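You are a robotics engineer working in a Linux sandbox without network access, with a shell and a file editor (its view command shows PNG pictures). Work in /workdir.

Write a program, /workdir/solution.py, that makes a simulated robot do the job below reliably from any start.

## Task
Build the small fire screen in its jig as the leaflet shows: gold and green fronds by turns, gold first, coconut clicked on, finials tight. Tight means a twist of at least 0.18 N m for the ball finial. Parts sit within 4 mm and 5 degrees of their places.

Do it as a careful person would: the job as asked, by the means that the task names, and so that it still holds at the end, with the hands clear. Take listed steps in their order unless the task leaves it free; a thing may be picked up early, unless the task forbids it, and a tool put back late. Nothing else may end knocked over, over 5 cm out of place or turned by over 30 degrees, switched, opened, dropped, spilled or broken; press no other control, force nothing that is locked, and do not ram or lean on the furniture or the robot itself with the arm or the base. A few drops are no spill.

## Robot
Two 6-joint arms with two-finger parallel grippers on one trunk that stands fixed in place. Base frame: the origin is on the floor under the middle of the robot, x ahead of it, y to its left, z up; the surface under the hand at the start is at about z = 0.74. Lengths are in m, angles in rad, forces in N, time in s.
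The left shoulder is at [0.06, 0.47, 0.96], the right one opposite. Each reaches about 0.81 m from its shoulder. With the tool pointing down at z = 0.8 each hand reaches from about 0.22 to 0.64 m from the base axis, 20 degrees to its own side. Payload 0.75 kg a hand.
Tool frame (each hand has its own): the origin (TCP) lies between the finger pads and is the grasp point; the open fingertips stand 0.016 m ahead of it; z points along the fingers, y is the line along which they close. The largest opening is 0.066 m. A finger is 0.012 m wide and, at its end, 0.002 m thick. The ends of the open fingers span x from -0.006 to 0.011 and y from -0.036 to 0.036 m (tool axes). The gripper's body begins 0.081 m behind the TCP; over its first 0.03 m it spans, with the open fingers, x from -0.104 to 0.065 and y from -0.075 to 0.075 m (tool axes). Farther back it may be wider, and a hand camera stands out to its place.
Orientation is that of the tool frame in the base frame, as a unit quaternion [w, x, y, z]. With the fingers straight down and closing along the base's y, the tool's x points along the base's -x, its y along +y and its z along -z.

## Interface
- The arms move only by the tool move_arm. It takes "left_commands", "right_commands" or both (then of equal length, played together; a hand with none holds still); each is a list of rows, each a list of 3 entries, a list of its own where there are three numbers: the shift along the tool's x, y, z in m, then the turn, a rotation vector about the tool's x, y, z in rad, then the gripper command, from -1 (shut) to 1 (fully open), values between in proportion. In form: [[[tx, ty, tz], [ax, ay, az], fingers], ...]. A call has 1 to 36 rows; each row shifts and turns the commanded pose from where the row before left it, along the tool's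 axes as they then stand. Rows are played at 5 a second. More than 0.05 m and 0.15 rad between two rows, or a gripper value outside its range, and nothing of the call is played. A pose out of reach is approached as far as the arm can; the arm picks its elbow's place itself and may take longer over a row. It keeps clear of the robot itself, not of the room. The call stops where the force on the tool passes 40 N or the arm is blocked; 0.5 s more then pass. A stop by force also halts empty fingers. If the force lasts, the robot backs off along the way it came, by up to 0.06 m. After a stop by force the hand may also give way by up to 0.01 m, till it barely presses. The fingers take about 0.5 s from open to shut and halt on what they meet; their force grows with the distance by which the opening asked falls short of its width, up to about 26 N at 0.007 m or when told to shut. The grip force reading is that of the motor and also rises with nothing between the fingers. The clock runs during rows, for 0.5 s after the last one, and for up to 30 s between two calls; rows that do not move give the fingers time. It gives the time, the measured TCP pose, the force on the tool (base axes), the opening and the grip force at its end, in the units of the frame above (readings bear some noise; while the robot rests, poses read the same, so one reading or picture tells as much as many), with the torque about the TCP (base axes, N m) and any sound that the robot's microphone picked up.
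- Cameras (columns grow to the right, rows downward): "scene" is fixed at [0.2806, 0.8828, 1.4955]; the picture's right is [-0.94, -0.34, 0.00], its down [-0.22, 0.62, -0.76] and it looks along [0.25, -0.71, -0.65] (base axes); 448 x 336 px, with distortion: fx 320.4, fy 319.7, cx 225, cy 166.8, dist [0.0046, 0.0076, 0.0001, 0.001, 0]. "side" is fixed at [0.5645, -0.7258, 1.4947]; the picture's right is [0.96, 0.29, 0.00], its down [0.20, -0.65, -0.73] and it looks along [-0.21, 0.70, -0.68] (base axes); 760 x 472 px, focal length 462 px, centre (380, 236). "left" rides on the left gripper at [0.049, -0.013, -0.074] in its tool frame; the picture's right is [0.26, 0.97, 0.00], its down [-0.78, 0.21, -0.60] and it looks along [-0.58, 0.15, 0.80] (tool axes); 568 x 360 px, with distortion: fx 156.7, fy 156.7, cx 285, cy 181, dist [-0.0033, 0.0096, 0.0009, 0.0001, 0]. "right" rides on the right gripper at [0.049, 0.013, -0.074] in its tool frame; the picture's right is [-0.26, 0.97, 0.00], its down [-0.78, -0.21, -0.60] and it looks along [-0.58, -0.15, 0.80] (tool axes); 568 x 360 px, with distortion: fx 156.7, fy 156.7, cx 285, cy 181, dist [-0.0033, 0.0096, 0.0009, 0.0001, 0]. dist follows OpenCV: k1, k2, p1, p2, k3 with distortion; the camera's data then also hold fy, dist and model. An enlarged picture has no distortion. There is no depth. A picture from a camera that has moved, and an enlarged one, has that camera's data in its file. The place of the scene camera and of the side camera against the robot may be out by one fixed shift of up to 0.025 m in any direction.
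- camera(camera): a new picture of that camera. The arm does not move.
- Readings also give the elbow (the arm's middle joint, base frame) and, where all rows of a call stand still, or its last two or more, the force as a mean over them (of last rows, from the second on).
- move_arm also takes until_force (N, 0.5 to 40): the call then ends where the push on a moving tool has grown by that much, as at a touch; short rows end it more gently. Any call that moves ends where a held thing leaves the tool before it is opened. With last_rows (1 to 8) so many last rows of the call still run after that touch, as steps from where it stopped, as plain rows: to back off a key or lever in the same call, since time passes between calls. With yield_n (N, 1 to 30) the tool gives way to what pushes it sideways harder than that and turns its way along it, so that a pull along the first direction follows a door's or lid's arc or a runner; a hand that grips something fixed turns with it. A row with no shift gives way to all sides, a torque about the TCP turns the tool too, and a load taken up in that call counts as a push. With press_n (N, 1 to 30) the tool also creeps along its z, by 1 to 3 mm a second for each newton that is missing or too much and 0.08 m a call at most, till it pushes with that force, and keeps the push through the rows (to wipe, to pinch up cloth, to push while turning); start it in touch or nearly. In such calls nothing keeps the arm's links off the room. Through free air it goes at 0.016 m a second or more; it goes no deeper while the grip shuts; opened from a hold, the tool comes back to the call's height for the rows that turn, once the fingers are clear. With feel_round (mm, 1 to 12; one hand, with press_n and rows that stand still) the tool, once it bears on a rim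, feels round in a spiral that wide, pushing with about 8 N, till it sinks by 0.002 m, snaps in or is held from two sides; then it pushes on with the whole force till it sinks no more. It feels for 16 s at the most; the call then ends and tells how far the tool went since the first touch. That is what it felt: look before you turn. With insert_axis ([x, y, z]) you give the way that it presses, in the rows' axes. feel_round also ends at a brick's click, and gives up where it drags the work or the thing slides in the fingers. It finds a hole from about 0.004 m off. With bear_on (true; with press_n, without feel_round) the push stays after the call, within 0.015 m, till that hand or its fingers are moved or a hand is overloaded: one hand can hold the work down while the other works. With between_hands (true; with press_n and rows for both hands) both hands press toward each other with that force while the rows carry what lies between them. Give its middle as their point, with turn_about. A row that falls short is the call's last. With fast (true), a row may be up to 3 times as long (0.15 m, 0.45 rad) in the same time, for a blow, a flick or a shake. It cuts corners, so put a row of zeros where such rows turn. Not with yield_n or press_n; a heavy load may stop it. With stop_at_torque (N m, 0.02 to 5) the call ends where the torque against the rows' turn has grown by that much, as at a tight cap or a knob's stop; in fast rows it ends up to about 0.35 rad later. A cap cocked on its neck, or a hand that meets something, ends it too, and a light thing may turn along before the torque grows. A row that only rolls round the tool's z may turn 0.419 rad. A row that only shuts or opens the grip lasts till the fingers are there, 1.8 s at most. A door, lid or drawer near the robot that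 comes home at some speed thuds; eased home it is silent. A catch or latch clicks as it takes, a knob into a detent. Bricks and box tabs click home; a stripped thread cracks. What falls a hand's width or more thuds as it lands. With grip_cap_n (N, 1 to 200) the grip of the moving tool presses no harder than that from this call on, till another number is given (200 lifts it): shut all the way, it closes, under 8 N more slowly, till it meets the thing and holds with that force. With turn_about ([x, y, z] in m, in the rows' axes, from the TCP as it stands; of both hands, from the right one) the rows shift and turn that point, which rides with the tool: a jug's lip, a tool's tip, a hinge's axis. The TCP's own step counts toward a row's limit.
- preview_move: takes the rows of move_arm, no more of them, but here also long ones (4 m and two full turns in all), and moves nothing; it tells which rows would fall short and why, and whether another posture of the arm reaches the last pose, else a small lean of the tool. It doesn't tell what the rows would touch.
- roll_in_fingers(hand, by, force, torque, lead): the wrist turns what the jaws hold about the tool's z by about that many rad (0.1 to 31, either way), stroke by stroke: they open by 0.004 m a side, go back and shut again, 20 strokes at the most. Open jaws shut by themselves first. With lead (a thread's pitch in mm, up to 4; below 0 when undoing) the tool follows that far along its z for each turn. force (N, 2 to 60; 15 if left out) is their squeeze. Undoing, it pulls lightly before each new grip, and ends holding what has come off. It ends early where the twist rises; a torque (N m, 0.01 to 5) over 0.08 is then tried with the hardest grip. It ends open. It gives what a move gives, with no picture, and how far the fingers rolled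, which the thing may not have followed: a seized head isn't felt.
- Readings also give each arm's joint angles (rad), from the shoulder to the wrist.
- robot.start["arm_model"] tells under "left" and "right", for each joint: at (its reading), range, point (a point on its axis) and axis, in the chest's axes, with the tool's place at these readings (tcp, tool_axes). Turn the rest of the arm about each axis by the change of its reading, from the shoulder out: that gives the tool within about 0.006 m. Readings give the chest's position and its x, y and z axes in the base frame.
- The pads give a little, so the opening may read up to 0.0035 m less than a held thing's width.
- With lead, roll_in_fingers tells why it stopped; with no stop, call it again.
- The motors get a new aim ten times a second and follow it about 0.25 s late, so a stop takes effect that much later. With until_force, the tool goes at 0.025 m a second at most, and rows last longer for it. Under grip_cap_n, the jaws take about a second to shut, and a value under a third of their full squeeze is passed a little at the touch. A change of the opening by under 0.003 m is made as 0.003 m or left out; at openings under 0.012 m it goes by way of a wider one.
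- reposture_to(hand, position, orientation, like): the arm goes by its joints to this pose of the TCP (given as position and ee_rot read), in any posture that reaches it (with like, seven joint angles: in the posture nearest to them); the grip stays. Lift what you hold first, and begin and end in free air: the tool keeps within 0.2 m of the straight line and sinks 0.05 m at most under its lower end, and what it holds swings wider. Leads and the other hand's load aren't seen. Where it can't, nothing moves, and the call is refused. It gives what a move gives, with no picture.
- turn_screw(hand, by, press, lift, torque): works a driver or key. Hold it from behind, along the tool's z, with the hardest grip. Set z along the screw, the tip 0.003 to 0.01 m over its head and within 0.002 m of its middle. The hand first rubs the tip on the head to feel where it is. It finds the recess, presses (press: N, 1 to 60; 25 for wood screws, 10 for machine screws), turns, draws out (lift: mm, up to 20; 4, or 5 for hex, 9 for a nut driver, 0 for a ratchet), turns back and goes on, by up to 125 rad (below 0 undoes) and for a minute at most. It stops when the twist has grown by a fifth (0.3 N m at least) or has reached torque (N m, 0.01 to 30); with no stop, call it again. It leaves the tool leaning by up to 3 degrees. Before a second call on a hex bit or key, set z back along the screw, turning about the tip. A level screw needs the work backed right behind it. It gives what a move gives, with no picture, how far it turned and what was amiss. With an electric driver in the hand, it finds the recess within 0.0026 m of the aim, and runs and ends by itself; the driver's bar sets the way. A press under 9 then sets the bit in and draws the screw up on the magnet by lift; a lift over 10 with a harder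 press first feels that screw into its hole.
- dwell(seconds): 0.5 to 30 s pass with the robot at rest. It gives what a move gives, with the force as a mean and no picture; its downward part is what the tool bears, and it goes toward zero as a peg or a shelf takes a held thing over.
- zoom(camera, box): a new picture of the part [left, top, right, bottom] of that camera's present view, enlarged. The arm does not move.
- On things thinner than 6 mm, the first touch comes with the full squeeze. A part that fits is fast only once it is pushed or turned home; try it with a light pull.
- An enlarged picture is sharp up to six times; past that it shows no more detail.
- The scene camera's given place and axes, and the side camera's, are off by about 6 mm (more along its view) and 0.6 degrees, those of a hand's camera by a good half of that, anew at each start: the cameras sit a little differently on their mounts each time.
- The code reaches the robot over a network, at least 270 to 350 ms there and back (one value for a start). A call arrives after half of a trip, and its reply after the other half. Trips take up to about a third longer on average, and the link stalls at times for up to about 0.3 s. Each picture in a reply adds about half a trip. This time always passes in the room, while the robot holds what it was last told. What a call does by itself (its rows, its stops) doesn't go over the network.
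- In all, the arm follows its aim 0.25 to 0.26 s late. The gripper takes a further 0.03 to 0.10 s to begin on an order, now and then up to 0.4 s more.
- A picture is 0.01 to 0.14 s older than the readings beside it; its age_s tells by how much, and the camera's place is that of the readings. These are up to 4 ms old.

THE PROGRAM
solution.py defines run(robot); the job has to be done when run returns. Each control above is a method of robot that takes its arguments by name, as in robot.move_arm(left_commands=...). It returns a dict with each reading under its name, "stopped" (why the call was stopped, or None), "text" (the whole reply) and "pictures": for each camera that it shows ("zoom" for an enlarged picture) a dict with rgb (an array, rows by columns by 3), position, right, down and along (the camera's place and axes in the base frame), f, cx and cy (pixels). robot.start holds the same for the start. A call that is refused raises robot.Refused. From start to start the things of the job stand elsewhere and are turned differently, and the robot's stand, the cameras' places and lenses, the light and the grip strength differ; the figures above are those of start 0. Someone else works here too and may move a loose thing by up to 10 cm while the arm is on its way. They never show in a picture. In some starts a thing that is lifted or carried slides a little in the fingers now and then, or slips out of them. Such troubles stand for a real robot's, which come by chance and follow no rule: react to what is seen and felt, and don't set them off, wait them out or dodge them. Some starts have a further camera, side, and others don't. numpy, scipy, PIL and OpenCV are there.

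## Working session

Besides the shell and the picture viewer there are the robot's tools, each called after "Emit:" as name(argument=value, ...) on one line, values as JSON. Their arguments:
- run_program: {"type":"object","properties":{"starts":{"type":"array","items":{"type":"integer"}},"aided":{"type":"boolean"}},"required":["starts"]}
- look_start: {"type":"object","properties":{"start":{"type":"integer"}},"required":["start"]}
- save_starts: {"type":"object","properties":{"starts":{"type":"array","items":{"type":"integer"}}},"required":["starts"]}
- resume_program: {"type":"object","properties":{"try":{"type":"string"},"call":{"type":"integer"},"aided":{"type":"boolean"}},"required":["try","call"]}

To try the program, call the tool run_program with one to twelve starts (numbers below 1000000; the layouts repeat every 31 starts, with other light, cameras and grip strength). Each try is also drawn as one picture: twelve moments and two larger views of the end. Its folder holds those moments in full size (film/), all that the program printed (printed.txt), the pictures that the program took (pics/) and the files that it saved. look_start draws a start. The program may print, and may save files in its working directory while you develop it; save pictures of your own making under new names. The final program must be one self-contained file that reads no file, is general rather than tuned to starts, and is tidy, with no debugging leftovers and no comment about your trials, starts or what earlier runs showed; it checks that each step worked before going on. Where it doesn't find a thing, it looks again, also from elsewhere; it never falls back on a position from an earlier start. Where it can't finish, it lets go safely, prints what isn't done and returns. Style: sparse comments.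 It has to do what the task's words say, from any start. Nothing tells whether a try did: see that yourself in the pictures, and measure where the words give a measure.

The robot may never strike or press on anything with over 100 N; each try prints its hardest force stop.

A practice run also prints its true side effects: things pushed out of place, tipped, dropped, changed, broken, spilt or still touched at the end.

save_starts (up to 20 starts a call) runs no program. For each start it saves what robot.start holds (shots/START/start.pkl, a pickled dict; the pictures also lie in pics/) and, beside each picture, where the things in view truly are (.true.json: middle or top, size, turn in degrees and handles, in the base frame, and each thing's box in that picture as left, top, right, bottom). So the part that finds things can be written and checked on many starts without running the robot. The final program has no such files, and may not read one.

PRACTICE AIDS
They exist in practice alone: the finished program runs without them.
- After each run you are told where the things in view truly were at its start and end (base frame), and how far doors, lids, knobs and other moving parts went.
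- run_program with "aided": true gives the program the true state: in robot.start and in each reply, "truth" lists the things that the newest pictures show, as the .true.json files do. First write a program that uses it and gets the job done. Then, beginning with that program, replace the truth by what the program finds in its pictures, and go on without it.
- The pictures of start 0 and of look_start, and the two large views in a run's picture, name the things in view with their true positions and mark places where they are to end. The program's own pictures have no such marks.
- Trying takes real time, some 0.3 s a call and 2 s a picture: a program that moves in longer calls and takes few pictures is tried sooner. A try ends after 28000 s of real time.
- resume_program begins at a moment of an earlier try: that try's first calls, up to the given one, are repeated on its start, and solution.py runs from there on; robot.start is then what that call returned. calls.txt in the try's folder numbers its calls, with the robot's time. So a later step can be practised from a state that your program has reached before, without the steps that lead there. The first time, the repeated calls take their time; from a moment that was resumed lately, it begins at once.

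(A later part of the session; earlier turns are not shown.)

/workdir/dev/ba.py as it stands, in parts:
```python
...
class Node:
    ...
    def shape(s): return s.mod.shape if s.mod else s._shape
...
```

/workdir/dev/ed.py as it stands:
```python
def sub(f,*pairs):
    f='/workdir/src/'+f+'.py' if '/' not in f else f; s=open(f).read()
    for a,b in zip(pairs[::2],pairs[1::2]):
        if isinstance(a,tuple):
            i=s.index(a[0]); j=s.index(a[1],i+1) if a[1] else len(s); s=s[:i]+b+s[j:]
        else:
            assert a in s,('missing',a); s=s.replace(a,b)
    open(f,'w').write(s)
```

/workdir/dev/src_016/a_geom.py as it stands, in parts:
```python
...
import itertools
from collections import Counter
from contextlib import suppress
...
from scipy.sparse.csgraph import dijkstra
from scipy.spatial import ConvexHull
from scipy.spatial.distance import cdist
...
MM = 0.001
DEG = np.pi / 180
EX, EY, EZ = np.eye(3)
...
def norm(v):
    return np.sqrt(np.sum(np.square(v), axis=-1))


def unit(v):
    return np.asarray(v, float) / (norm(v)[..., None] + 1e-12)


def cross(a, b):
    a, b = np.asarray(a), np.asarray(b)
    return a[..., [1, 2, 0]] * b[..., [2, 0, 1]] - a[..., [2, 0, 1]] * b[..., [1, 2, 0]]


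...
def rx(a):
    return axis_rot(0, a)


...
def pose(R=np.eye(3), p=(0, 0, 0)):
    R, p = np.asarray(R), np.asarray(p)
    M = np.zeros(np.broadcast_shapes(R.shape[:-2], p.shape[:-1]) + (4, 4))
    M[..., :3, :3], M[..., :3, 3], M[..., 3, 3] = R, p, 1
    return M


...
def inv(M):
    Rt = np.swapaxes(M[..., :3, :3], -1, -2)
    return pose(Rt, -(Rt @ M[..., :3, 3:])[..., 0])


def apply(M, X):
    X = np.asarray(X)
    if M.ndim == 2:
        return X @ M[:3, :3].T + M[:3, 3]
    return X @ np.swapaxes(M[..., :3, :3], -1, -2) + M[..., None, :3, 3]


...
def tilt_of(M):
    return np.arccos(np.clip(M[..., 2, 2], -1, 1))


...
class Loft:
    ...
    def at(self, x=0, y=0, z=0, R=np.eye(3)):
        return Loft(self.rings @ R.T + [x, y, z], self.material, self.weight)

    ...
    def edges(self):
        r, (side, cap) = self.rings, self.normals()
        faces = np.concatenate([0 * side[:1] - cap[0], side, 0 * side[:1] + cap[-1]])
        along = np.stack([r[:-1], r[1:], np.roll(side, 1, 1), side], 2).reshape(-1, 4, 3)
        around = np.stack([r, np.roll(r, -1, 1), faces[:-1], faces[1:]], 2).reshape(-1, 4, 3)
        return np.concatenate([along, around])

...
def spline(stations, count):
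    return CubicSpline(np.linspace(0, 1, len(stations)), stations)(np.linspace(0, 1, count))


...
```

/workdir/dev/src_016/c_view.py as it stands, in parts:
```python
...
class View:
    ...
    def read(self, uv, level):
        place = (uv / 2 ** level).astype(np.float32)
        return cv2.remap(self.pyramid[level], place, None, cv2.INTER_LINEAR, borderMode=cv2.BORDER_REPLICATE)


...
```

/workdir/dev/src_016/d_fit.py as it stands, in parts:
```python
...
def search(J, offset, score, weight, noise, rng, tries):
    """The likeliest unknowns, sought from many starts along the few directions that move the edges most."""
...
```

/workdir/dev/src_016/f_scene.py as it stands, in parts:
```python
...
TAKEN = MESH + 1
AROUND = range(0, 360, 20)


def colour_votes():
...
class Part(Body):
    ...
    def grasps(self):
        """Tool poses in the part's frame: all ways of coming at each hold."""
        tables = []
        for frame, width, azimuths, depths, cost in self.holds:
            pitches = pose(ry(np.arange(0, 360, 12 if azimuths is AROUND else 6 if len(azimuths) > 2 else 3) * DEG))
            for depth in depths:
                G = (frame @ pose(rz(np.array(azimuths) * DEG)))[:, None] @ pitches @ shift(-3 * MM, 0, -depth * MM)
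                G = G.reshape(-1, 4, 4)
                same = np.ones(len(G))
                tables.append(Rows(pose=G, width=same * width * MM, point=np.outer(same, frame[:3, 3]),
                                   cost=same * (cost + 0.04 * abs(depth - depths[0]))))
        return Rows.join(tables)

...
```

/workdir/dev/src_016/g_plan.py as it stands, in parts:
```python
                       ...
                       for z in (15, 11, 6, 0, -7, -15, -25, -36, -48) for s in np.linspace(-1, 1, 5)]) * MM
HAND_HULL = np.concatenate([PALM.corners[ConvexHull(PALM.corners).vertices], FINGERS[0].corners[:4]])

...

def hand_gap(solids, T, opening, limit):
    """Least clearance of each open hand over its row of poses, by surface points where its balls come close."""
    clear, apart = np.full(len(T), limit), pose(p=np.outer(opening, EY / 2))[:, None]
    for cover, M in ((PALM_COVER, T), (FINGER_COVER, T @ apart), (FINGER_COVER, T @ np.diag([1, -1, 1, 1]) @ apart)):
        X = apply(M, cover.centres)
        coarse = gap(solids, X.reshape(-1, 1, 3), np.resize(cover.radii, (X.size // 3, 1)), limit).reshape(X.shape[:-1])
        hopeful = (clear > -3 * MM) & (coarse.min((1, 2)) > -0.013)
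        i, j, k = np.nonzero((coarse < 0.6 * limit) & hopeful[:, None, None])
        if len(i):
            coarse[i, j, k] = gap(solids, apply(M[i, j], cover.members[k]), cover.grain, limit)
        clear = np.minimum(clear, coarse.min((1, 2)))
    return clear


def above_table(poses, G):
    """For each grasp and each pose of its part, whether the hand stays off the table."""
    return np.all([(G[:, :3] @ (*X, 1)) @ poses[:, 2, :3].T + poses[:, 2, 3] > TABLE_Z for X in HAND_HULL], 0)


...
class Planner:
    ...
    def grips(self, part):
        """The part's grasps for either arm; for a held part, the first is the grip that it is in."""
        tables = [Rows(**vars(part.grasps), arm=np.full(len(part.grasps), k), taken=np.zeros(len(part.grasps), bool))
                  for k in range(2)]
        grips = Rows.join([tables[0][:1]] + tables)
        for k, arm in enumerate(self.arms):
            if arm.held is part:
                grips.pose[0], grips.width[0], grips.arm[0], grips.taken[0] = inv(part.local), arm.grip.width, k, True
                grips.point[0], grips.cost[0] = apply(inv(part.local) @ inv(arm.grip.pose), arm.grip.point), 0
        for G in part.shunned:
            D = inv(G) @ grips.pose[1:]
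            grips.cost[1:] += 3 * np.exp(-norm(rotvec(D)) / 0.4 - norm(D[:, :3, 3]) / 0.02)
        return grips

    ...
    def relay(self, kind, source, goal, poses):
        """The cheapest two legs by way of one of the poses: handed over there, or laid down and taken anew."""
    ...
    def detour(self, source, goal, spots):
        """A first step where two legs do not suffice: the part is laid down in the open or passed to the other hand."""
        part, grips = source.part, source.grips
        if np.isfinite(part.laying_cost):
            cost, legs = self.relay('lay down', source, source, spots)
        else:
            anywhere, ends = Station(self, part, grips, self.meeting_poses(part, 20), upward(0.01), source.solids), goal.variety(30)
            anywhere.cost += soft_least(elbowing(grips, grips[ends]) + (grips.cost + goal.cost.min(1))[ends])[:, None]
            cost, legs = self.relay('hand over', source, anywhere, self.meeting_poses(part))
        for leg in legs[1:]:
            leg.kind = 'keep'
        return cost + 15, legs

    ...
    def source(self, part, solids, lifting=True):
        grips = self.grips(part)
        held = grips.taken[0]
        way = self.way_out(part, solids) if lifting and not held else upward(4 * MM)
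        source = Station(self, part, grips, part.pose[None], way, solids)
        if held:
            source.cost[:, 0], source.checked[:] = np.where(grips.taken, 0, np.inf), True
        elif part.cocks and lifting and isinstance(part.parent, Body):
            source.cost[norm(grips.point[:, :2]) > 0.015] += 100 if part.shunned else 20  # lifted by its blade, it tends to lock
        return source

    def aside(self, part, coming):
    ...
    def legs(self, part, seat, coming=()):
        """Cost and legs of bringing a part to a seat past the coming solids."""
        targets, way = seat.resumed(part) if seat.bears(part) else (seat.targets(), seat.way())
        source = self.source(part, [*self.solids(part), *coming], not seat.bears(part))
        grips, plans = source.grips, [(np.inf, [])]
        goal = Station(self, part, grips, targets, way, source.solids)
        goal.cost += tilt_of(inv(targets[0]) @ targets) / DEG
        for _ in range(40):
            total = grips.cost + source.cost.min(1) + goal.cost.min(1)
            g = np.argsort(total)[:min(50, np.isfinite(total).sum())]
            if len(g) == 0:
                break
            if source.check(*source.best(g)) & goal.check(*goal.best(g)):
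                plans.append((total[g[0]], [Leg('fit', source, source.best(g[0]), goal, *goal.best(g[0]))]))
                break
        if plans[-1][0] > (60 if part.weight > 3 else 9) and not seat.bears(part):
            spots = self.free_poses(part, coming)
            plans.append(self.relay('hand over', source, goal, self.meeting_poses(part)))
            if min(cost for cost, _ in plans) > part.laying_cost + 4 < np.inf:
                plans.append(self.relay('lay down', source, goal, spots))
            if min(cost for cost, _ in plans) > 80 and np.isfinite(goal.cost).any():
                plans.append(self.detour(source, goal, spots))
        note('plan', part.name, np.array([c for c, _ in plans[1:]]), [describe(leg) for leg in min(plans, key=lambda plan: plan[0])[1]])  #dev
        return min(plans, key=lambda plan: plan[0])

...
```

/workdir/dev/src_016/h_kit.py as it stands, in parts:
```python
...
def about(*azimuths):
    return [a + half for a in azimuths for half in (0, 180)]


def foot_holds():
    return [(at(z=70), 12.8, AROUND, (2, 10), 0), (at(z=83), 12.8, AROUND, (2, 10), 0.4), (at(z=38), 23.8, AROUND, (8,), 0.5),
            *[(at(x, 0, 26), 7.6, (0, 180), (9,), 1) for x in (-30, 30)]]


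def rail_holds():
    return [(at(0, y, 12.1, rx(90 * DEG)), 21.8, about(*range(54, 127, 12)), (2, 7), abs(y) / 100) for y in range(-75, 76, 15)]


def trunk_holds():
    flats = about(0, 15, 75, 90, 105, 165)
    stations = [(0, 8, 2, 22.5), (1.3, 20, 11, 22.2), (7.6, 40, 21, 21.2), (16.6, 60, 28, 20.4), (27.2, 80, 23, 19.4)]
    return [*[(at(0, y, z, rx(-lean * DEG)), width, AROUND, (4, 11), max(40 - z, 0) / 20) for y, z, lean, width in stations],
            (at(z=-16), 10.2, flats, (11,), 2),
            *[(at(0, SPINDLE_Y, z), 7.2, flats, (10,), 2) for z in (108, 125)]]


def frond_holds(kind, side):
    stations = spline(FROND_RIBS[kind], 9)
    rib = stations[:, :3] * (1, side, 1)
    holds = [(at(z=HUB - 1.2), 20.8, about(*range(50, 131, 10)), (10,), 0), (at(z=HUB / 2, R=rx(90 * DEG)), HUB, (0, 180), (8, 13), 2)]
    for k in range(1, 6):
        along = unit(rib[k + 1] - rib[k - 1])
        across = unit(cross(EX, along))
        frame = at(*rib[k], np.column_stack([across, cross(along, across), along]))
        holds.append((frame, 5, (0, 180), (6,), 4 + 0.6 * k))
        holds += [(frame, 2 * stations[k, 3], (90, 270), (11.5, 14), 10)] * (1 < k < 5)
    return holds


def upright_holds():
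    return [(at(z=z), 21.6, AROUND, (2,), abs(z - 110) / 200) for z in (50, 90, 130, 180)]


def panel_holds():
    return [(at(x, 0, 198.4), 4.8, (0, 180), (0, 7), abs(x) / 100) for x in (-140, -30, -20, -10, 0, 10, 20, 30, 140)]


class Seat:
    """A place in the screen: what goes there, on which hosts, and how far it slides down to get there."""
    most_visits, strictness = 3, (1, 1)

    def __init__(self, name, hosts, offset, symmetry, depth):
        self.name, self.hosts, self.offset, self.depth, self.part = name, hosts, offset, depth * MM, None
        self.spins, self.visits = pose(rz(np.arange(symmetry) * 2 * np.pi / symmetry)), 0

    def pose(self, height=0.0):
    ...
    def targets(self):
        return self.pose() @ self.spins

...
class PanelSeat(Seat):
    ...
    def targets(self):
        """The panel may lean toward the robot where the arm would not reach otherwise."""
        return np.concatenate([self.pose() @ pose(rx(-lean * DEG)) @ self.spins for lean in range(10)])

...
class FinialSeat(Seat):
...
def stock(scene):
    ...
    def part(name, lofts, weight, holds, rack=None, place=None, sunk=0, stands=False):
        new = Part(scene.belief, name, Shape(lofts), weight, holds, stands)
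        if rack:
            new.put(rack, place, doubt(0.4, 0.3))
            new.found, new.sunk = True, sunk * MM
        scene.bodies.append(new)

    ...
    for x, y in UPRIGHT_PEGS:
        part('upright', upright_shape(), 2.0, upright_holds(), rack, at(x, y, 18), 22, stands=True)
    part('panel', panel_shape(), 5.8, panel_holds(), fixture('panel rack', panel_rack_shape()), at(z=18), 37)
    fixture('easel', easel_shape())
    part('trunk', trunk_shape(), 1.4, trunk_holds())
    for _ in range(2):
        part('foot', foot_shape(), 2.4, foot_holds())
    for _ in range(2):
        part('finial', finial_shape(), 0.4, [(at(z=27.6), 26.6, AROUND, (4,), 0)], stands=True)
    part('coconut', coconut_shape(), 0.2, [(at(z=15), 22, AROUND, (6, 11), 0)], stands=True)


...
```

View /workdir/v/a.png

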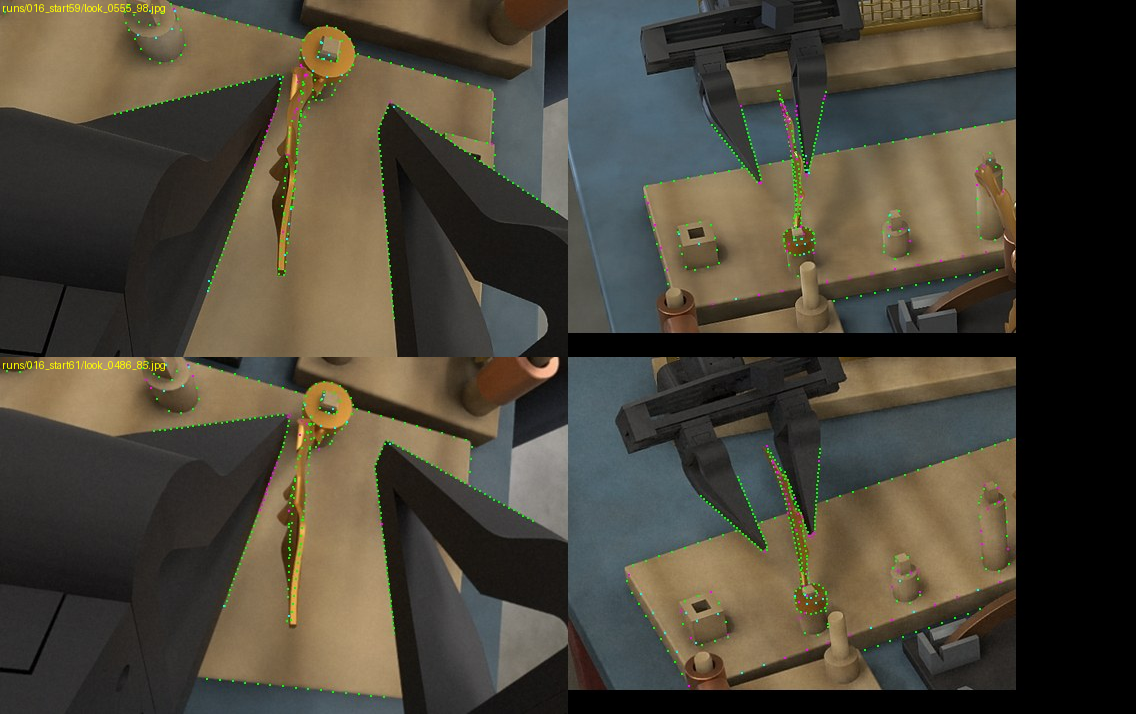

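```bash
cd /workdir; sed -n '/^class Shape/,$p' src/a_geom.py; grep -h "plan upright" runs/01[56]_*/log.txt | grep frond | cut -d' ' -f4-22 | cut -c1-130 | sort | awk '{print}' | head -70
```

```text
class Shape:
    """Edges for fitting to pictures and convex cells for sight lines and clearances, in m."""

    def __init__(self, lofts):
        self.lofts = lofts
        edges = [s.edges() for s in lofts]
        counts = [len(e) for e in edges]
        e = np.concatenate(edges)
        self.a, self.b, self.n1, self.n2 = e[:, 0] * MM, e[:, 1] * MM, e[:, 2], e[:, 3]
        self.material = np.repeat([s.material for s in lofts], counts)
        self.weight = np.repeat([s.weight for s in lofts], counts)
        self.sharp = np.sum(self.n1 * self.n2, 1) < np.cos(50 * DEG)
        self.d1, self.d2 = np.sum(self.n1 * self.a, 1), np.sum(self.n2 * self.a, 1)
        planes, corners, materials = zip(*[c for s in lofts for c in s.cells()])
        self.planes = np.array([p[np.arange(SIDES + 2) % len(p)] for p in planes])
        self.low, self.high = np.array([c.min(0) for c in corners]), np.array([c.max(0) for c in corners])
        self.centre = (self.low + self.high) / 2
        self.radius = np.array([norm(c - m).max() for c, m in zip(corners, self.centre)])
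        self.cell_material = np.array(materials)
        self.corners = np.concatenate(corners)
        self.middle = (self.low.min(0) + self.high.max(0)) / 2
        self.half = (self.high.max(0) - self.low.min(0)) / 2
        self.reach = norm(self.corners - self.middle).max()

    def surface(self, count):
        """Points spread over the surface, and their materials."""
        facets = [s.facets() for s in self.lofts]
        f, rng = np.concatenate(facets), np.random.default_rng(0)
        area = np.cumsum(norm(cross(f[:, 1] - f[:, 0], f[:, 2] - f[:, 0])))
        i = np.searchsorted(area, (np.arange(count) + 0.5) / count * area[-1])
        materials = np.repeat([s.material for s in self.lofts], [len(k) for k in facets])
        return np.sum(f[i] * rng.dirichlet(np.ones(3), count)[..., None], 1), materials[i]

    def outline(self, eye):
        """Edges that show from this point, and for each whether it borders on the background."""
        f1, f2 = self.n1 @ eye > self.d1, self.n2 @ eye > self.d2
        index = np.flatnonzero(((f1 != f2) | (f1 & self.sharp)) & (self.weight > 0))
        return index, (f1 != f2)[index]

    def cast(self, eye, rays, grow=0.0):
        """Distance along unit rays to the first hit, and the material there."""
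        depth, material = np.full(len(rays), np.inf), np.zeros(len(rays), int)
        with np.errstate(divide='ignore', invalid='ignore'):
            t0, t1 = ((self.middle + s * (self.half + grow + 1e-4) - eye) / rays for s in (-1, 1))
            near = np.flatnonzero(np.maximum(np.minimum(t0, t1).max(1), 0) < np.maximum(t0, t1).min(1))
            to = self.centre - eye
            i, c = np.nonzero((rays[near] @ to.T) ** 2 > np.sum(to * to, 1) - (self.radius + 2 * abs(grow)) ** 2)
            if len(i) == 0:
                return depth, material
            i = near[i]
            rate = (self.planes[c, :, :3] @ rays[i, :, None])[..., 0]
            t = (self.planes[..., 3] + grow - self.planes[..., :3] @ eye)[c] / rate
        enter = np.where(rate < 0, t, -np.inf).max(1)
        hit = np.flatnonzero((enter < np.where(rate >= 0, t, np.inf).min(1)) & (enter > 0))
        hit = hit[np.argsort(-enter[hit])]
        depth[i[hit]], material[i[hit]] = enter[hit], self.cell_material[c[hit]]
        return depth, material

    def distance(self, X, limit):
        """Roughly the signed distance of points from the solid, capped at limit."""
        limit = np.broadcast_to(limit, len(X))
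        out = np.array(limit, float)
        near = np.flatnonzero((np.abs(X - self.middle) - self.half).max(1) < limit)
        Y = X[near]
        d2 = np.sum(Y * Y, 1)[:, None] - 2 * Y @ self.centre.T + np.sum(self.centre ** 2, 1)
        i, c = np.nonzero(d2 < (self.radius + limit[near, None]) ** 2)
        boxed = norm(np.maximum(np.maximum(self.low[c] - Y[i], Y[i] - self.high[c]), 0))
        keep = boxed < limit[near[i]]
        i, c, boxed = i[keep], c[keep], boxed[keep]
        d = ((self.planes[c, :, :3] @ Y[i, :, None])[..., 0] - self.planes[c, :, 3]).max(1)
        np.minimum.at(out, near[i], np.where(boxed > 0, np.maximum(d, boxed), d))
        return out


class Cover:
    """A few balls that cover a shape and stand out by at most excess(centre), each with the surface points in it."""

    def __init__(self, shape, excess):
        X, rng = shape.surface(1200)[0], np.random.default_rng(0)
        neighbours = np.argsort(cdist(X, X), 1)
        centres = np.concatenate([X[::3], (X + X[neighbours[np.arange(len(X)), rng.integers(150, size=len(X))]]) / 2])
        self.grain = 0.6 * norm(X - X[neighbours[:, 1]]).mean()
        X = np.concatenate([X, np.linspace(shape.a[shape.sharp], shape.b[shape.sharp], 7).reshape(-1, 3)])
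        radii = excess(centres) - shape.distance(centres, 0.01)
        covers, chosen, members = cdist(centres, X) < radii[:, None], [], []
        while covers.any():
            chosen.append(covers.sum(1).argmax())
            inside = covers[chosen[-1]]
            members.append(np.resize(rng.permutation(X[inside]), (40, 3)))
            X, covers = X[~inside], covers[:, ~inside]
        self.centres, self.radii, self.members = centres[chosen], radii[chosen], np.array(members)
plan upright gold frond [  inf 31.63] ['hand over left at [7, 27, 19] tilt 30>102 lee 0.60
plan upright gold frond [  inf 37.38] ['hand over right at [10, 49, 57] tilt 180>32 lee -0.24
plan upright gold frond [11.08 26.73] ['fit left at [0, 0, 7] tilt 53>49 lee 0.70 0.51 q4 1.0
plan upright gold frond [11.55] ['hand over left at [7, 28, 20] tilt 50>50 lee 0.77 0.77 q4 1.0
plan upright gold frond [111.56    inf  36.08] ['hand over left at [0, 0, 7] tilt
plan upright gold frond [111.92    inf  36.51] ['hand over left at [0, 0, 7] tilt
plan upright gold frond [14.09] ['hand over left at [9, 40, 42] tilt 11>71 lee 0.69 0.41 q4 0.9
plan upright gold frond [14.39 26.73] ['fit left at [0, 0, 7] tilt 52>49 lee 0.74 0.51 q4 0.9
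plan upright gold frond [27.05 25.7 ] ['hand over left at [0, 0, 7] tilt 40>22 lee 0.55 0.71
plan upright gold frond [27.35 22.66] ['hand over left at [0, 0, 7] tilt 40>52 lee 0.43 0.65 q4
plan upright gold frond [27.72 22.12] ['hand over left at [0, 0, 7] tilt 33>76 lee 0.49 0.73 q4
plan upright gold frond [29.78   inf] ['fit left at [10, 46, 53] tilt 41>37 lee 0.52 0.21
plan upright gold frond [3.72] ['fit left at [0, 0, 7] tilt 15>10 lee 0.63 0.34 q4 0.8 1.5']
plan upright gold frond [4.11] ['fit left at [0, 0, 7] tilt 20>16 lee 0.55 0.32 q4 0.8 1.4']
plan upright gold frond [5.05] ['fit left at [0, 0, 7] tilt 51>49 lee 0.68 0.50 q4 1.0 1.0']
plan upright gold frond [5.16] ['fit left at [0, 0, 7] tilt 48>47 lee 0.67 0.36 q4 1.1 1.1']
plan upright gold frond [5.23] ['fit left at [0, 0, 7] tilt 47>47 lee 0.61 0.36 q4 1.0 1.1']
plan upright gold frond [6.95] ['fit left at [9, 40, 42] tilt 34>32 lee 0.81 0.31 q4 1.0 1.4']
plan upright gold frond [6.97] ['fit left at [9, 40, 42] tilt 31>28 lee 0.74 0.29 q4 0.9 1.4']
plan upright gold frond [7.6] ['fit left at [0, 0, 7] tilt 53>49 lee 0.68 0.51 q4 1.0 1.0']
plan upright gold frond [7.77] ['fit left at [0, 0, 7] tilt 54>49 lee 0.67 0.51 q4 1.0 1.0']
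plan upright gold frond [7.95] ['fit left at [10, 46, 53] tilt 53>43 lee 0.33 0.28 q4 0.8 1.3']
plan upright gold frond [8.01] ['fit left at [0, 0, 7] tilt 53>49 lee 0.66 0.51 q4 1.1 1.0']
plan upright gold frond [8.05] ['fit left at [0, 0, 7] tilt 51>49 lee 0.70 0.51 q4 1.0 1.0']
plan upright gold frond [8.05] ['fit left at [0, 0, 7] tilt 54>49 lee 0.69 0.51 q4 1.0 1.0']
plan upright gold frond [9.51  inf] ['fit left at [9, 52, 61] tilt 34>35 lee 0.70 0.23 q4
plan upright gold frond [9.64  inf] ['fit left at [9, 52, 61] tilt 37>35 lee 0.67 0.24 q4
plan upright green frond [  inf 31.22] ['hand over right at [8, -34, 30] tilt 22>87 lee 0.31
plan upright green frond [11.23 13.49] ['fit right at [0, 0, 7] tilt 43>38 lee 0.23 0.26 q4 0.4
plan upright green frond [11.25 14.93] ['fit right at [0, 0, 7] tilt 44>38 lee 0.41 0.26 q4 0.6
plan upright green frond [11.43] ['hand over left at [0, 0, 7] tilt 81>85 lee 0.50 0.79 q4 1.2
plan upright green frond [11.47 22.52] ['fit right at [0, 0, 7] tilt 43>38 lee 0.55 0.26 q4 0.7
plan upright green frond [11.61   inf] ['fit right at [0, 0, 7] tilt 43>38 lee 0.49 0.25
plan upright green frond [11.66 29.7 ] ['fit right at [0, 0, 7] tilt 42>38 lee 0.58 0.24 q4
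plan upright green frond [12.12   inf] ['fit right at [0, 0, 7] tilt 22>38 lee 0.30 0.24
plan upright green frond [12.13 16.23] ['fit right at [0, 0, 7] tilt 44>38 lee 0.47 0.27 q4 0.7
plan upright green frond [12.76 15.67] ['fit right at [0, 0, 7] tilt 25>38 lee 0.33 0.24 q4 0.5
plan upright green frond [13.28 15.5 ] ['fit left at [8, -34, 30] tilt 43>54 lee 0.04 0.27 q4
plan upright green frond [26.88 22.96] ['hand over right at [0, 0, 7] tilt 42>38 lee 0.26 0.58 q4
plan upright green frond [3.02] ['fit right at [1, 0, 8] tilt 43>38 lee 0.48 0.26 q4 0.7 1.2']
plan upright green frond [5.12] ['fit left at [0, 0, 7] tilt 19>22 lee 0.10 0.38 q4 1.1 1.3']
plan upright green frond [5.48] ['fit left at [0, 0, 7] tilt 12>16 lee 0.15 0.44 q4 1.2 1.3']
plan upright green frond [6.48] ['fit right at [9, -40, 42] tilt 70>59 lee 0.52 0.48 q4 1.1 1.0']
plan upright green frond [6.55] ['fit right at [9, -40, 42] tilt 63>59 lee 0.49 0.46 q4 1.1 1.0']
plan upright green frond [6.57] ['fit right at [9, -40, 42] tilt 57>53 lee 0.71 0.40 q4 1.0 1.1']
plan upright green frond [6.62] ['fit right at [9, -40, 42] tilt 73>69 lee 0.48 0.41 q4 1.2 1.0']
plan upright green frond [6.64] ['fit right at [9, -40, 42] tilt 64>64 lee 0.51 0.39 q4 0.9 1.0']
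plan upright green frond [6.73] ['fit right at [9, -40, 42] tilt 71>61 lee 0.42 0.35 q4 1.0 1.0']
plan upright green frond [6.99] ['fit right at [9, -40, 42] tilt 38>70 lee 0.61 0.53 q4 0.9 1.1']
plan upright green frond [8.47] ['fit right at [0, 0, 7] tilt 44>39 lee 0.55 0.26 q4 0.8 1.2']
plan upright green frond [8.67] ['fit right at [0, 0, 7] tilt 42>38 lee 0.58 0.24 q4 0.8 1.2']
```

```bash
cd /workdir/src; cat > /tmp/e1.py <<'EOF'
from ed import sub
sub('a_geom','from scipy.spatial import ConvexHull','from scipy.spatial import ConvexHull, KDTree',
 'from collections import Counter','from collections import Counter, namedtuple',
 "self.corners = np.concatenate(corners)","self.corners = np.unique(np.concatenate(corners).round(7), axis=0)",
 "self.centres, self.radii, self.members = centres","self.shape, self.centres, self.radii, self.members = shape, centres")
sub('g_plan',('def hand_gap','def above_table'),'''def hand_gap(solids, T, opening, limit):
    """Least clearance of each open hand over its row of poses, by surface points and corners where its balls come close."""
    clear, apart = np.full(len(T), limit), pose(p=np.outer(opening, EY / 2))[:, None]
    corners = KDTree(np.concatenate([apply(M, shape.corners) for shape, M, _ in solids]), balanced_tree=False)
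    for cover, M in ((PALM_COVER, T), (FINGER_COVER, T @ apart), (FINGER_COVER, T @ np.diag([1, -1, 1, 1]) @ apart)):
        X = apply(M, cover.centres)
        coarse = gap(solids, X.reshape(-1, 1, 3), np.resize(cover.radii, (X.size // 3, 1)), limit).reshape(X.shape[:-1])
        hopeful = (clear > -3 * MM) & (coarse.min((1, 2)) > -0.013)
        i, j, k = np.nonzero((coarse < 0.6 * limit) & hopeful[:, None, None])
        if len(i):
            nearest = apply(inv(M)[i, j], corners.data[corners.query(X[i, j, k], [1])[1]])
            coarse[i, j, k] = np.minimum(gap(solids, apply(M[i, j], cover.members[k]), cover.grain, limit),
                                         gap([(cover.shape, np.eye(4), 0)], nearest, cover.grain, limit))
        clear = np.minimum(clear, coarse.min((1, 2)))
    return clear


''',
"HAND_HULL = np.concatenate([PALM.corners[ConvexHull(PALM.corners).vertices], FINGERS[0].corners[:4]])",
"HAND_HULL = np.concatenate([PALM.corners[ConvexHull(PALM.corners).vertices], FINGERS[0].corners[FINGERS[0].corners[:, 2] > 0]])",
"grips.point[0], grips.cost[0] = apply(inv(part.local) @ inv(arm.grip.pose), arm.grip.point), 0",
"grips.point[0], grips.cost[0], grips.firm[0] = apply(inv(arm.grip.pose @ part.local), arm.grip.point), 0, arm.grip.firm",
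"        goal.cost += tilt_of(inv(targets[0]) @ targets) / DEG\n","        goal.cost += np.where(grips.firm[:, None], tilt_of(inv(targets[0]) @ targets) / DEG, np.inf)\n",
"            cost, legs = self.relay('hand over', source, anywhere,","            anywhere.cost[~grips.firm] = np.inf\n            cost, legs = self.relay('hand over', source, anywhere,",
"tends to lock\n","tends to lock\n            source.cost[~grips.firm] = np.inf\n")
sub('f_scene',"AROUND = range(0, 360, 20)\n","AROUND = range(0, 360, 20)\nHold = namedtuple('Hold', 'frame width azimuths depths cost firm', defaults=(0, True))\n",
"for frame, width, azimuths, depths, cost in self.holds","for frame, width, azimuths, depths, cost, firm in self.holds",
"abs(depth - depths[0]))))","abs(depth - depths[0])), firm=np.full(len(G), firm)))")
sub('h_kit',('def foot_holds','class Seat'),'''def foot_holds():
    pin = [Hold(at(z=70), 12.8, AROUND, (2, 10)), Hold(at(z=83), 12.8, AROUND, (2, 10), 0.4)]
    return [*pin, Hold(at(z=38), 23.8, AROUND, (8,), 0.5), *[Hold(at(x, 0, 26), 7.6, (0, 180), (9,), 1) for x in (-30, 30)]]


def rail_holds():
    return [Hold(at(0, y, 12.1, rx(90 * DEG)), 21.8, about(*range(54, 127, 12)), (2, 7), abs(y) / 100) for y in range(-75, 76, 15)]


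def trunk_holds():
    flats = about(0, 15, 75, 90, 105, 165)
    stations = [(0, 8, 2, 22.5), (1.3, 20, 11, 22.2), (7.6, 40, 21, 21.2), (16.6, 60, 28, 20.4), (27.2, 80, 23, 19.4)]
    stem = [Hold(at(0, y, z, rx(-lean * DEG)), width, AROUND, (4, 11), max(40 - z, 0) / 20) for y, z, lean, width in stations]
    return [*stem, Hold(at(z=-16), 10.2, flats, (11,), 2), *[Hold(at(0, SPINDLE_Y, z), 7.2, flats, (10,), 2) for z in (108, 125)]]


def frond_holds(kind, side):
    """Round the hub, on its faces, on the blade's faces, and for a frond that lies flat, by the blade's edges."""
    stations = spline(FROND_RIBS[kind], 9)
    rib = stations[:, :3] * (1, side, 1)
    holds = [Hold(at(z=HUB - 1.2), 20.8, about(*range(50, 131, 10)), (10,)),
             Hold(at(z=HUB / 2, R=rx(90 * DEG)), HUB, (0, 180), (8, 13), 2)]
    for k in range(1, 6):
        along = unit(rib[k + 1] - rib[k - 1])
        across = unit(cross(EX, along))
        frame = at(*rib[k], np.column_stack([across, cross(along, across), along]))
        holds.append(Hold(frame, 5, (0, 180), (6,), 4 + 0.6 * k))
        if 1 < k < 5:
            holds.append(Hold(frame, 2 * stations[k, 3], (90, 270), (11.5, 14), 20, firm=False))
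    return holds


def upright_holds():
    return [Hold(at(z=z), 21.6, AROUND, (2,), abs(z - 110) / 200) for z in (50, 90, 130, 180)]


def panel_holds():
    return [Hold(at(x, 0, 198.4), 4.8, (0, 180), (0, 7), abs(x) / 100) for x in (-140, -30, -20, -10, 0, 10, 20, 30, 140)]


''',"[(at(z=27.6), 26.6, AROUND, (4,), 0)]","[Hold(at(z=27.6), 26.6, AROUND, (4,))]","[(at(z=15), 22, AROUND, (6, 11), 0)]","[Hold(at(z=15), 22, AROUND, (6, 11))]")
EOF
PYTHONPATH=../dev python /tmp/e1.py; grep -n "corners" *.py | cut -c1-150; sed -n '/^def inv/,/^def adj/p' a_geom.py | head -30; cd ../dev; time python p5.py 31 upright\ g 2>&1 | grep -v "glide\|level\|travel" | cut -c1-200
```

```text
a_geom.py:120:    """A solid spanned by rings of equally many corners; convex between neighbouring rings."""
a_geom.py:152:            corners = self.rings[i:i + 2].reshape(-1, 3) * MM
a_geom.py:153:            if np.ptp(corners @ cap[i]) > 0.05 * MM:
a_geom.py:155:                yield np.column_stack([n, (corners @ n.T).max(0)]), corners, self.material
a_geom.py:220:        planes, corners, materials = zip(*[c for s in lofts for c in s.cells()])
a_geom.py:222:        self.low, self.high = np.array([c.min(0) for c in corners]), np.array([c.max(0) for c in corners])
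a_geom.py:224:        self.radius = np.array([norm(c - m).max() for c, m in zip(corners, self.centre)])
a_geom.py:226:        self.corners = np.unique(np.concatenate(corners).round(7), axis=0)
a_geom.py:229:        self.reach = norm(self.corners - self.middle).max()
e_arm.py:169:def paced(corners, pace):
e_arm.py:172:    for a, b in zip(corners[:-1], corners[1:]):
e_arm.py:178:    before = path[-2] if len(path) > 1 else corners[0]
e_arm.py:179:    return [0.7 * corners[0] + 0.3 * path[0], *path[:-1], 0.25 * before + 0.75 * path[-1], path[-1]]
f_scene.py:81:        faces = ConvexHull(self.shape.corners - self.balance).equations
f_scene.py:87:        height = TABLE_Z + rng.choice([0, 0, 9, 18], count) * MM - (R[:, 2] @ self.shape.corners.T).min(1)
g_plan.py:10:HAND_HULL = np.concatenate([PALM.corners[ConvexHull(PALM.corners).vertices], FINGERS[0].corners[FINGERS[0].corners[:, 2] > 0]])
g_plan.py:47:    """Least clearance of each open hand over its row of poses, by surface points and corners where its balls come close."""
g_plan.py:49:    corners = KDTree(np.concatenate([apply(M, shape.corners) for shape, M, _ in solids]), balanced_tree=False)
g_plan.py:56:            nearest = apply(inv(M)[i, j], corners.data[corners.query(X[i, j, k], [1])[1]])
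g_plan.py:239:        M[:, 2, 3] = floor - (M[:, 2, :3] @ part.shape.corners.T).min(1)
i_motion.py:66:        corners = self.planner.route(arm, goal, max(arm.width, opening or 0))
i_motion.py:67:        for a, b in zip(corners, corners[1:]):
i_motion.py:79:        note('travel', arm.name, len(corners), len(path), miss(arm.tool.pose, T), arm.q)  #dev
l_job.py:85:            if gap(as_solids(hosts), apply(part.pose, part.shape.corners)[None], 0, 0.01)[0] > 3 * MM:
l_job.py:242:            height = apply(part.pose, part.shape.corners)[:, 2].min() - TABLE_Z
def inv(M):
    Rt = np.swapaxes(M[..., :3, :3], -1, -2)
    return pose(Rt, -(Rt @ M[..., :3, 3:])[..., 0])


def apply(M, X):
    X = np.asarray(X)
    if M.ndim == 2:
        return X @ M[:3, :3].T + M[:3, 3]
    return X @ np.swapaxes(M[..., :3, :3], -1, -2) + M[..., None, :3, 3]


def square_up(R):
    u, _, vt = np.linalg.svd(R)
    return u @ vt


def turn_about(w, point):
    R = rot(w)
    return pose(R, point - R @ point)


def yaw_of(M):
    return np.arctan2(M[1, 0] - M[0, 1], M[0, 0] + M[1, 1])


def tilt_of(M):
    return np.arccos(np.clip(M[..., 2, 2], -1, 1))


plan upright gold frond [27.03   inf] ['fit left at [9, 40, 42] tilt 41>38 lee 0.71 0.34 q4 1.0 1.3']
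grip upright gold frond 5.0 5.0
  misfit [0.02 0.31 4.5 ] [0.1 0.3 0. ]mm [ 4.4 -1.  -0. ]deg
  misfit [0.02 0.31 4.5 ] [0.1 0.3 0. ]mm [ 4.4 -1.   0. ]deg
plan upright green frond [26.65 15.91] ['hand over left at [0, 0, 7] tilt 40>85 lee 0.07 0.59 q4 0.6 1.3', 'fit right at [9, -40, 42] tilt 36>72 lee 0.58 0.41 q4 1.2 1.0']
grip upright green frond 20.8 20.8
grip upright green frond 5.0 5.0
  misfit [0.02 0.31 4.5 ] [ 0.1 -0.3  0. ]mm [-4.4 -1.   0. ]deg
  misfit [0.02 0.31 4.5 ] [ 0.1 -0.3  0. ]mm [-4.4 -1.  -0. ]deg
31 [0.54 0.12]  sim 114 cpu 5
real	0m5.973s
user	0m5.640s
sys	0m0.235s
```

```bash
cd /workdir; for f in runs/01[456]_*/log.txt; do awk -v r=$(echo $f | cut -d/ -f2) '/ plan .*frond/{p=($0 ~ /plan upright/); if(p){s=$0; sub(/.*plan /,"",s); sub(/frond \[[^]]*\]/,"",s); s=substr(s,1,62)}} p&&/ glide /{g=$0; sub(/.*glide/,"",g); print r, s, substr(g,1,62); p=0}' $f; done | grep "0, 0, 7" | sort -k3,3 -k10,12 | cut -c1-170
```

```text
016_start60 upright gold  ['hand over left at [0, 0, 7] tilt 33>76 lee 0.4  0.0 [ 0.7 -1.2  0.2]mm [-0.2  0.1  0.1]deg [1.2 0.3 1.1] [-0.
016_start58 upright gold  ['hand over left at [0, 0, 7] tilt 40>22 lee 0.5  0.0 [ 0.5  0.3 -0.1]mm [0.1 0.  0. ]deg [ 0.6 -0.3  1. ] [0.0
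016_start54 upright gold  ['hand over left at [0, 0, 7] tilt 40>52 lee 0.4  0.0 [ 1.7 -1.1  2. ]mm [-0.1  0.  -0.3]deg [ 4.6 -3.  -1.8] [
016_start59 upright gold  ['hand over left at [0, 0, 7] tilt 42>63 lee 0.6  0.0 [ 1.  -1.2  0.1]mm [0.1 0.2 0. ]deg [-0.1 -0.4  1.5] [0.0
015_start47 upright gold  ['fit left at [0, 0, 7] tilt 15>10 lee 0.63 0.34  0.0 [ 0.5  0.  -0.2]mm [-0.1 -0.2  0.3]deg [0.2 0.4 1.9] [-0.
016_start55 upright gold  ['fit left at [0, 0, 7] tilt 20>16 lee 0.55 0.32  0.0 [-0.7 -0.1  0.4]mm [0.2 0.  0.2]deg [0.9 0.2 1.3] [ 0.   
016_start59 upright gold  ['fit left at [0, 0, 7] tilt 47>47 lee 0.61 0.36  0.0 [5.2 8.3 3.9]mm [-0.  -0.5  1. ]deg [0.8 3.5 5.2] [ 0.08 
016_start59 upright gold  ['fit left at [0, 0, 7] tilt 48>47 lee 0.67 0.36  0.0 [7.  8.3 2.4]mm [ 0.1 -1.   1.7]deg [1.3 5.4 8. ] [ 0.15 
016_start61 upright gold  ['fit left at [0, 0, 7] tilt 51>49 lee 0.68 0.50  0.0 [ 6.6 11.5  4. ]mm [-0.1 -1.   1.9]deg [-0.1  5.9  9.9] [
016_start61 upright gold  ['fit left at [0, 0, 7] tilt 51>49 lee 0.70 0.51  0.0 [5.1 6.7 2.6]mm [-0.2 -0.4  1.2]deg [-1.4  4.8  8.1] [ 0.
016_start61 upright gold  ['fit left at [0, 0, 7] tilt 52>49 lee 0.74 0.51  0.0 [ 6.1 10.4  3.7]mm [-0.3 -0.7  2. ]deg [-1.8  7.5 11.4] [
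016_start61 upright gold  ['fit left at [0, 0, 7] tilt 53>49 lee 0.70 0.51  0.0 [ 8.7 11.7  3.6]mm [-0.2 -1.   2.3]deg [-0.7 16.  17. ] [
016_start61 upright gold  ['fit left at [0, 0, 7] tilt 54>49 lee 0.69 0.51  0.0 [7.9 8.5 3.2]mm [-0.2 -0.8  1.5]deg [0.9 6.7 9.7] [ 0.15 
016_start58 upright green  ['hand over right at [0, 0, 7] tilt 42>38 lee 0  0.0 [0.  0.7 0.2]mm [ 0.1 -0.1  0.1]deg [0.1 0.2 0.8] [-0.07 
015_start52 upright green  ['hand over left at [0, 0, 7] tilt 81>85 lee 0.  0.0 [ 1.2 -0.5 -0.4]mm [0.  0.3 0.1]deg [-2.  -2.8 -0.2] [-0.
015_start47 upright green  ['fit left at [0, 0, 7] tilt 12>16 lee 0.15 0.4  0.0 [ 0.3 -0.1  0.7]mm [ 0.1 -0.  -0.4]deg [-4.5  6.   0.6] [
016_start55 upright green  ['fit left at [0, 0, 7] tilt 19>22 lee 0.10 0.3  0.0 [-1.   1.   0.2]mm [ 0.2  0.2 -0.3]deg [-4.1  6.3  1.6] [
016_start60 upright green  ['fit right at [0, 0, 7] tilt 22>38 lee 0.30 0.  0.0 [-1.7  3.2 -0.1]mm [0.1 0.  0.5]deg [-1.8 -0.2  3.6] [-0.
016_start60 upright green  ['fit right at [0, 0, 7] tilt 42>38 lee 0.58 0.  0.0 [ 4.1 -4.4  3.3]mm [ 0.  -0.3 -0.9]deg [-2.3 -4.6  6.9] [
016_start54 upright green  ['fit right at [0, 0, 7] tilt 43>38 lee 0.23 0.  0.0 [ 12.7 -11.5   7.3]mm [ 0.4 -0.1 -2.2]deg [-12.3 -20.4  2
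016_start54 upright green  ['fit right at [0, 0, 7] tilt 44>38 lee 0.47 0.  0.0 [ 0.3 -3.9  0.5]mm [-0.1  0.3 -0.4]deg [-2.  -4.   3.7] [
016_start54 upright green  ['fit right at [0, 0, 7] tilt 44>39 lee 0.55 0.  0.0 [ 3.9 -5.4  3.7]mm [ 0.1 -0.3 -0.9]deg [-1.1 -4.1  7.2] [
```

```bash
cd /workdir; cat > dev/ap.py <<'EOF'
import re,glob,sys,numpy as np
rows=[]
for f in sorted(glob.glob(f'/workdir/runs/{sys.argv[1]}_*/log.txt')):
    L=open(f).read().splitlines()
    for n,l in enumerate(L):
        m=re.search(r'\] grip (.*) ([\d.]+) ([\d.]+)$',l)
        if not m: continue
        g=[]; k=n-1
        while ' glide ' in L[k]: g.insert(0,[np.linalg.norm(np.array(x.split(),float)) for x in re.findall(r'\[([-\d. e]+)\]',L[k].split('glide')[1])[:3]]); k-=1
        if not g: continue
        nxt=next((x for x in L[n+1:n+8] if 'TROUBLE' in x),'')
        rows.append((g[0][0],g[-1][0],g[-1][2],len(g),f.split('/')[-2],n,m[1],float(m[2])-float(m[3]),nxt.split('TROUBLE')[-1][:40]))
a=np.array([r[:3] for r in rows]); print(len(a),np.percentile(a,[50,90,95,98],axis=0).round(1).T)
for r in sorted(rows)[::-1][:int(sys.argv[2])]: print('%.1f %.1f F%.1f n%d %s %d %s dw %.1f %s'%r)
EOF
python dev/ap.py '01[56]' 40
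```

```text
470 [[1.4 2.9 3.6 6.9]
 [1.2 1.7 1.8 2.6]
 [3.4 6.1 7.4 9.6]]
13.8 3.3 F14.3 n4 016_start61 419 upright gold frond dw -8.6  the fingers missed the upright gold fro
12.6 10.7 F16.7 n4 016_start61 513 upright gold frond dw -3.3  a move was stopped: the upright gold fr
12.0 9.3 F17.1 n4 016_start61 484 upright gold frond dw -8.2  the fingers missed the upright gold fro
11.1 5.9 F12.6 n4 016_start59 532 upright gold frond dw -4.0  a move was stopped: the upright gold fr
10.5 6.9 F11.1 n4 016_start59 497 upright gold frond dw -4.0  a move was stopped: the upright gold fr
9.7 8.9 F18.5 n4 016_start72 331 rising gold frond dw -1.0 
8.8 6.7 F12.9 n4 016_start61 451 upright gold frond dw -3.7  a move was stopped: the upright gold fr
7.9 7.5 F10.4 n4 016_start48 268 arching gold frond dw -0.6 
7.6 2.7 F0.7 n4 016_start54 537 upright green frond dw -15.7  the fingers missed the upright green fr
7.0 1.7 F4.6 n4 015_start46 63 foot dw 0.2 
6.9 7.1 F11.9 n4 016_start60 475 upright green frond dw -15.5  the fingers missed the upright green fr
5.5 1.5 F4.8 n4 016_start55 795 coconut dw -1.0 
4.9 1.4 F7.4 n3 015_start52 495 upright green frond dw 0.3 
4.5 2.0 F4.0 n4 016_start55 421 rising gold frond dw -0.6 
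4.3 1.9 F4.4 n4 016_start60 157 trunk dw -0.8 
4.3 0.7 F2.5 n3 016_start55 679 coconut dw -1.0 
4.3 1.3 F4.4 n2 016_start48 187 drooping gold frond dw -0.4 
4.1 0.6 F4.3 n3 016_start59 426 rising green frond dw -16.8  the fingers missed the rising green fro
4.0 1.2 F1.4 n4 015_start45 48 foot dw -0.3 
3.9 1.5 F7.0 n4 016_start54 566 upright green frond dw -2.1  a move was stopped: stopped in row 4 (r
3.8 1.5 F3.7 n2 015_start46 885 plain rail dw -0.5 
3.7 0.9 F6.1 n3 015_start48 33 trunk dw -0.1 
3.6 2.4 F4.2 n4 016_start60 513 upright green frond dw -0.4 
3.6 1.0 F4.5 n3 016_start57 187 trunk dw 0.0 
3.6 1.6 F5.6 n3 016_start58 51 trunk dw -0.1 
3.5 1.6 F1.1 n2 016_start72 221 drooping green frond dw -0.4 
3.5 1.6 F6.1 n2 016_start54 224 trunk dw -0.3 
3.4 1.5 F2.3 n4 016_start58 175 trunk dw 0.3 
3.3 1.7 F1.6 n4 015_start47 54 foot dw 0.0 
3.3 0.2 F1.9 n4 015_start46 828 plain rail dw -0.5 
3.3 0.6 F2.2 n2 015_start52 257 arching gold frond dw -0.7 
3.2 1.1 F4.0 n3 016_start54 216 trunk dw -0.1 
3.2 1.7 F2.6 n3 015_start45 77 foot dw -0.3 
3.2 0.9 F2.5 n4 015_start44 143 upright dw -0.9 
3.2 1.7 F3.2 n2 016_start58 162 trunk dw -0.3  a move was stopped: the trunk slipped o
3.2 2.3 F5.0 n4 016_start60 87 foot dw -0.4 
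3.1 1.6 F2.6 n3 015_start53 239 arching gold frond dw -0.6 
3.1 1.6 F2.9 n2 015_start53 306 rising gold frond dw 0.8  the rising gold frond sticks to the gol
3.1 1.2 F2.1 n2 016_start61 361 rising green frond dw -0.5 
3.0 2.4 F4.5 n4 016_start48 35 trunk dw 0.0 
```

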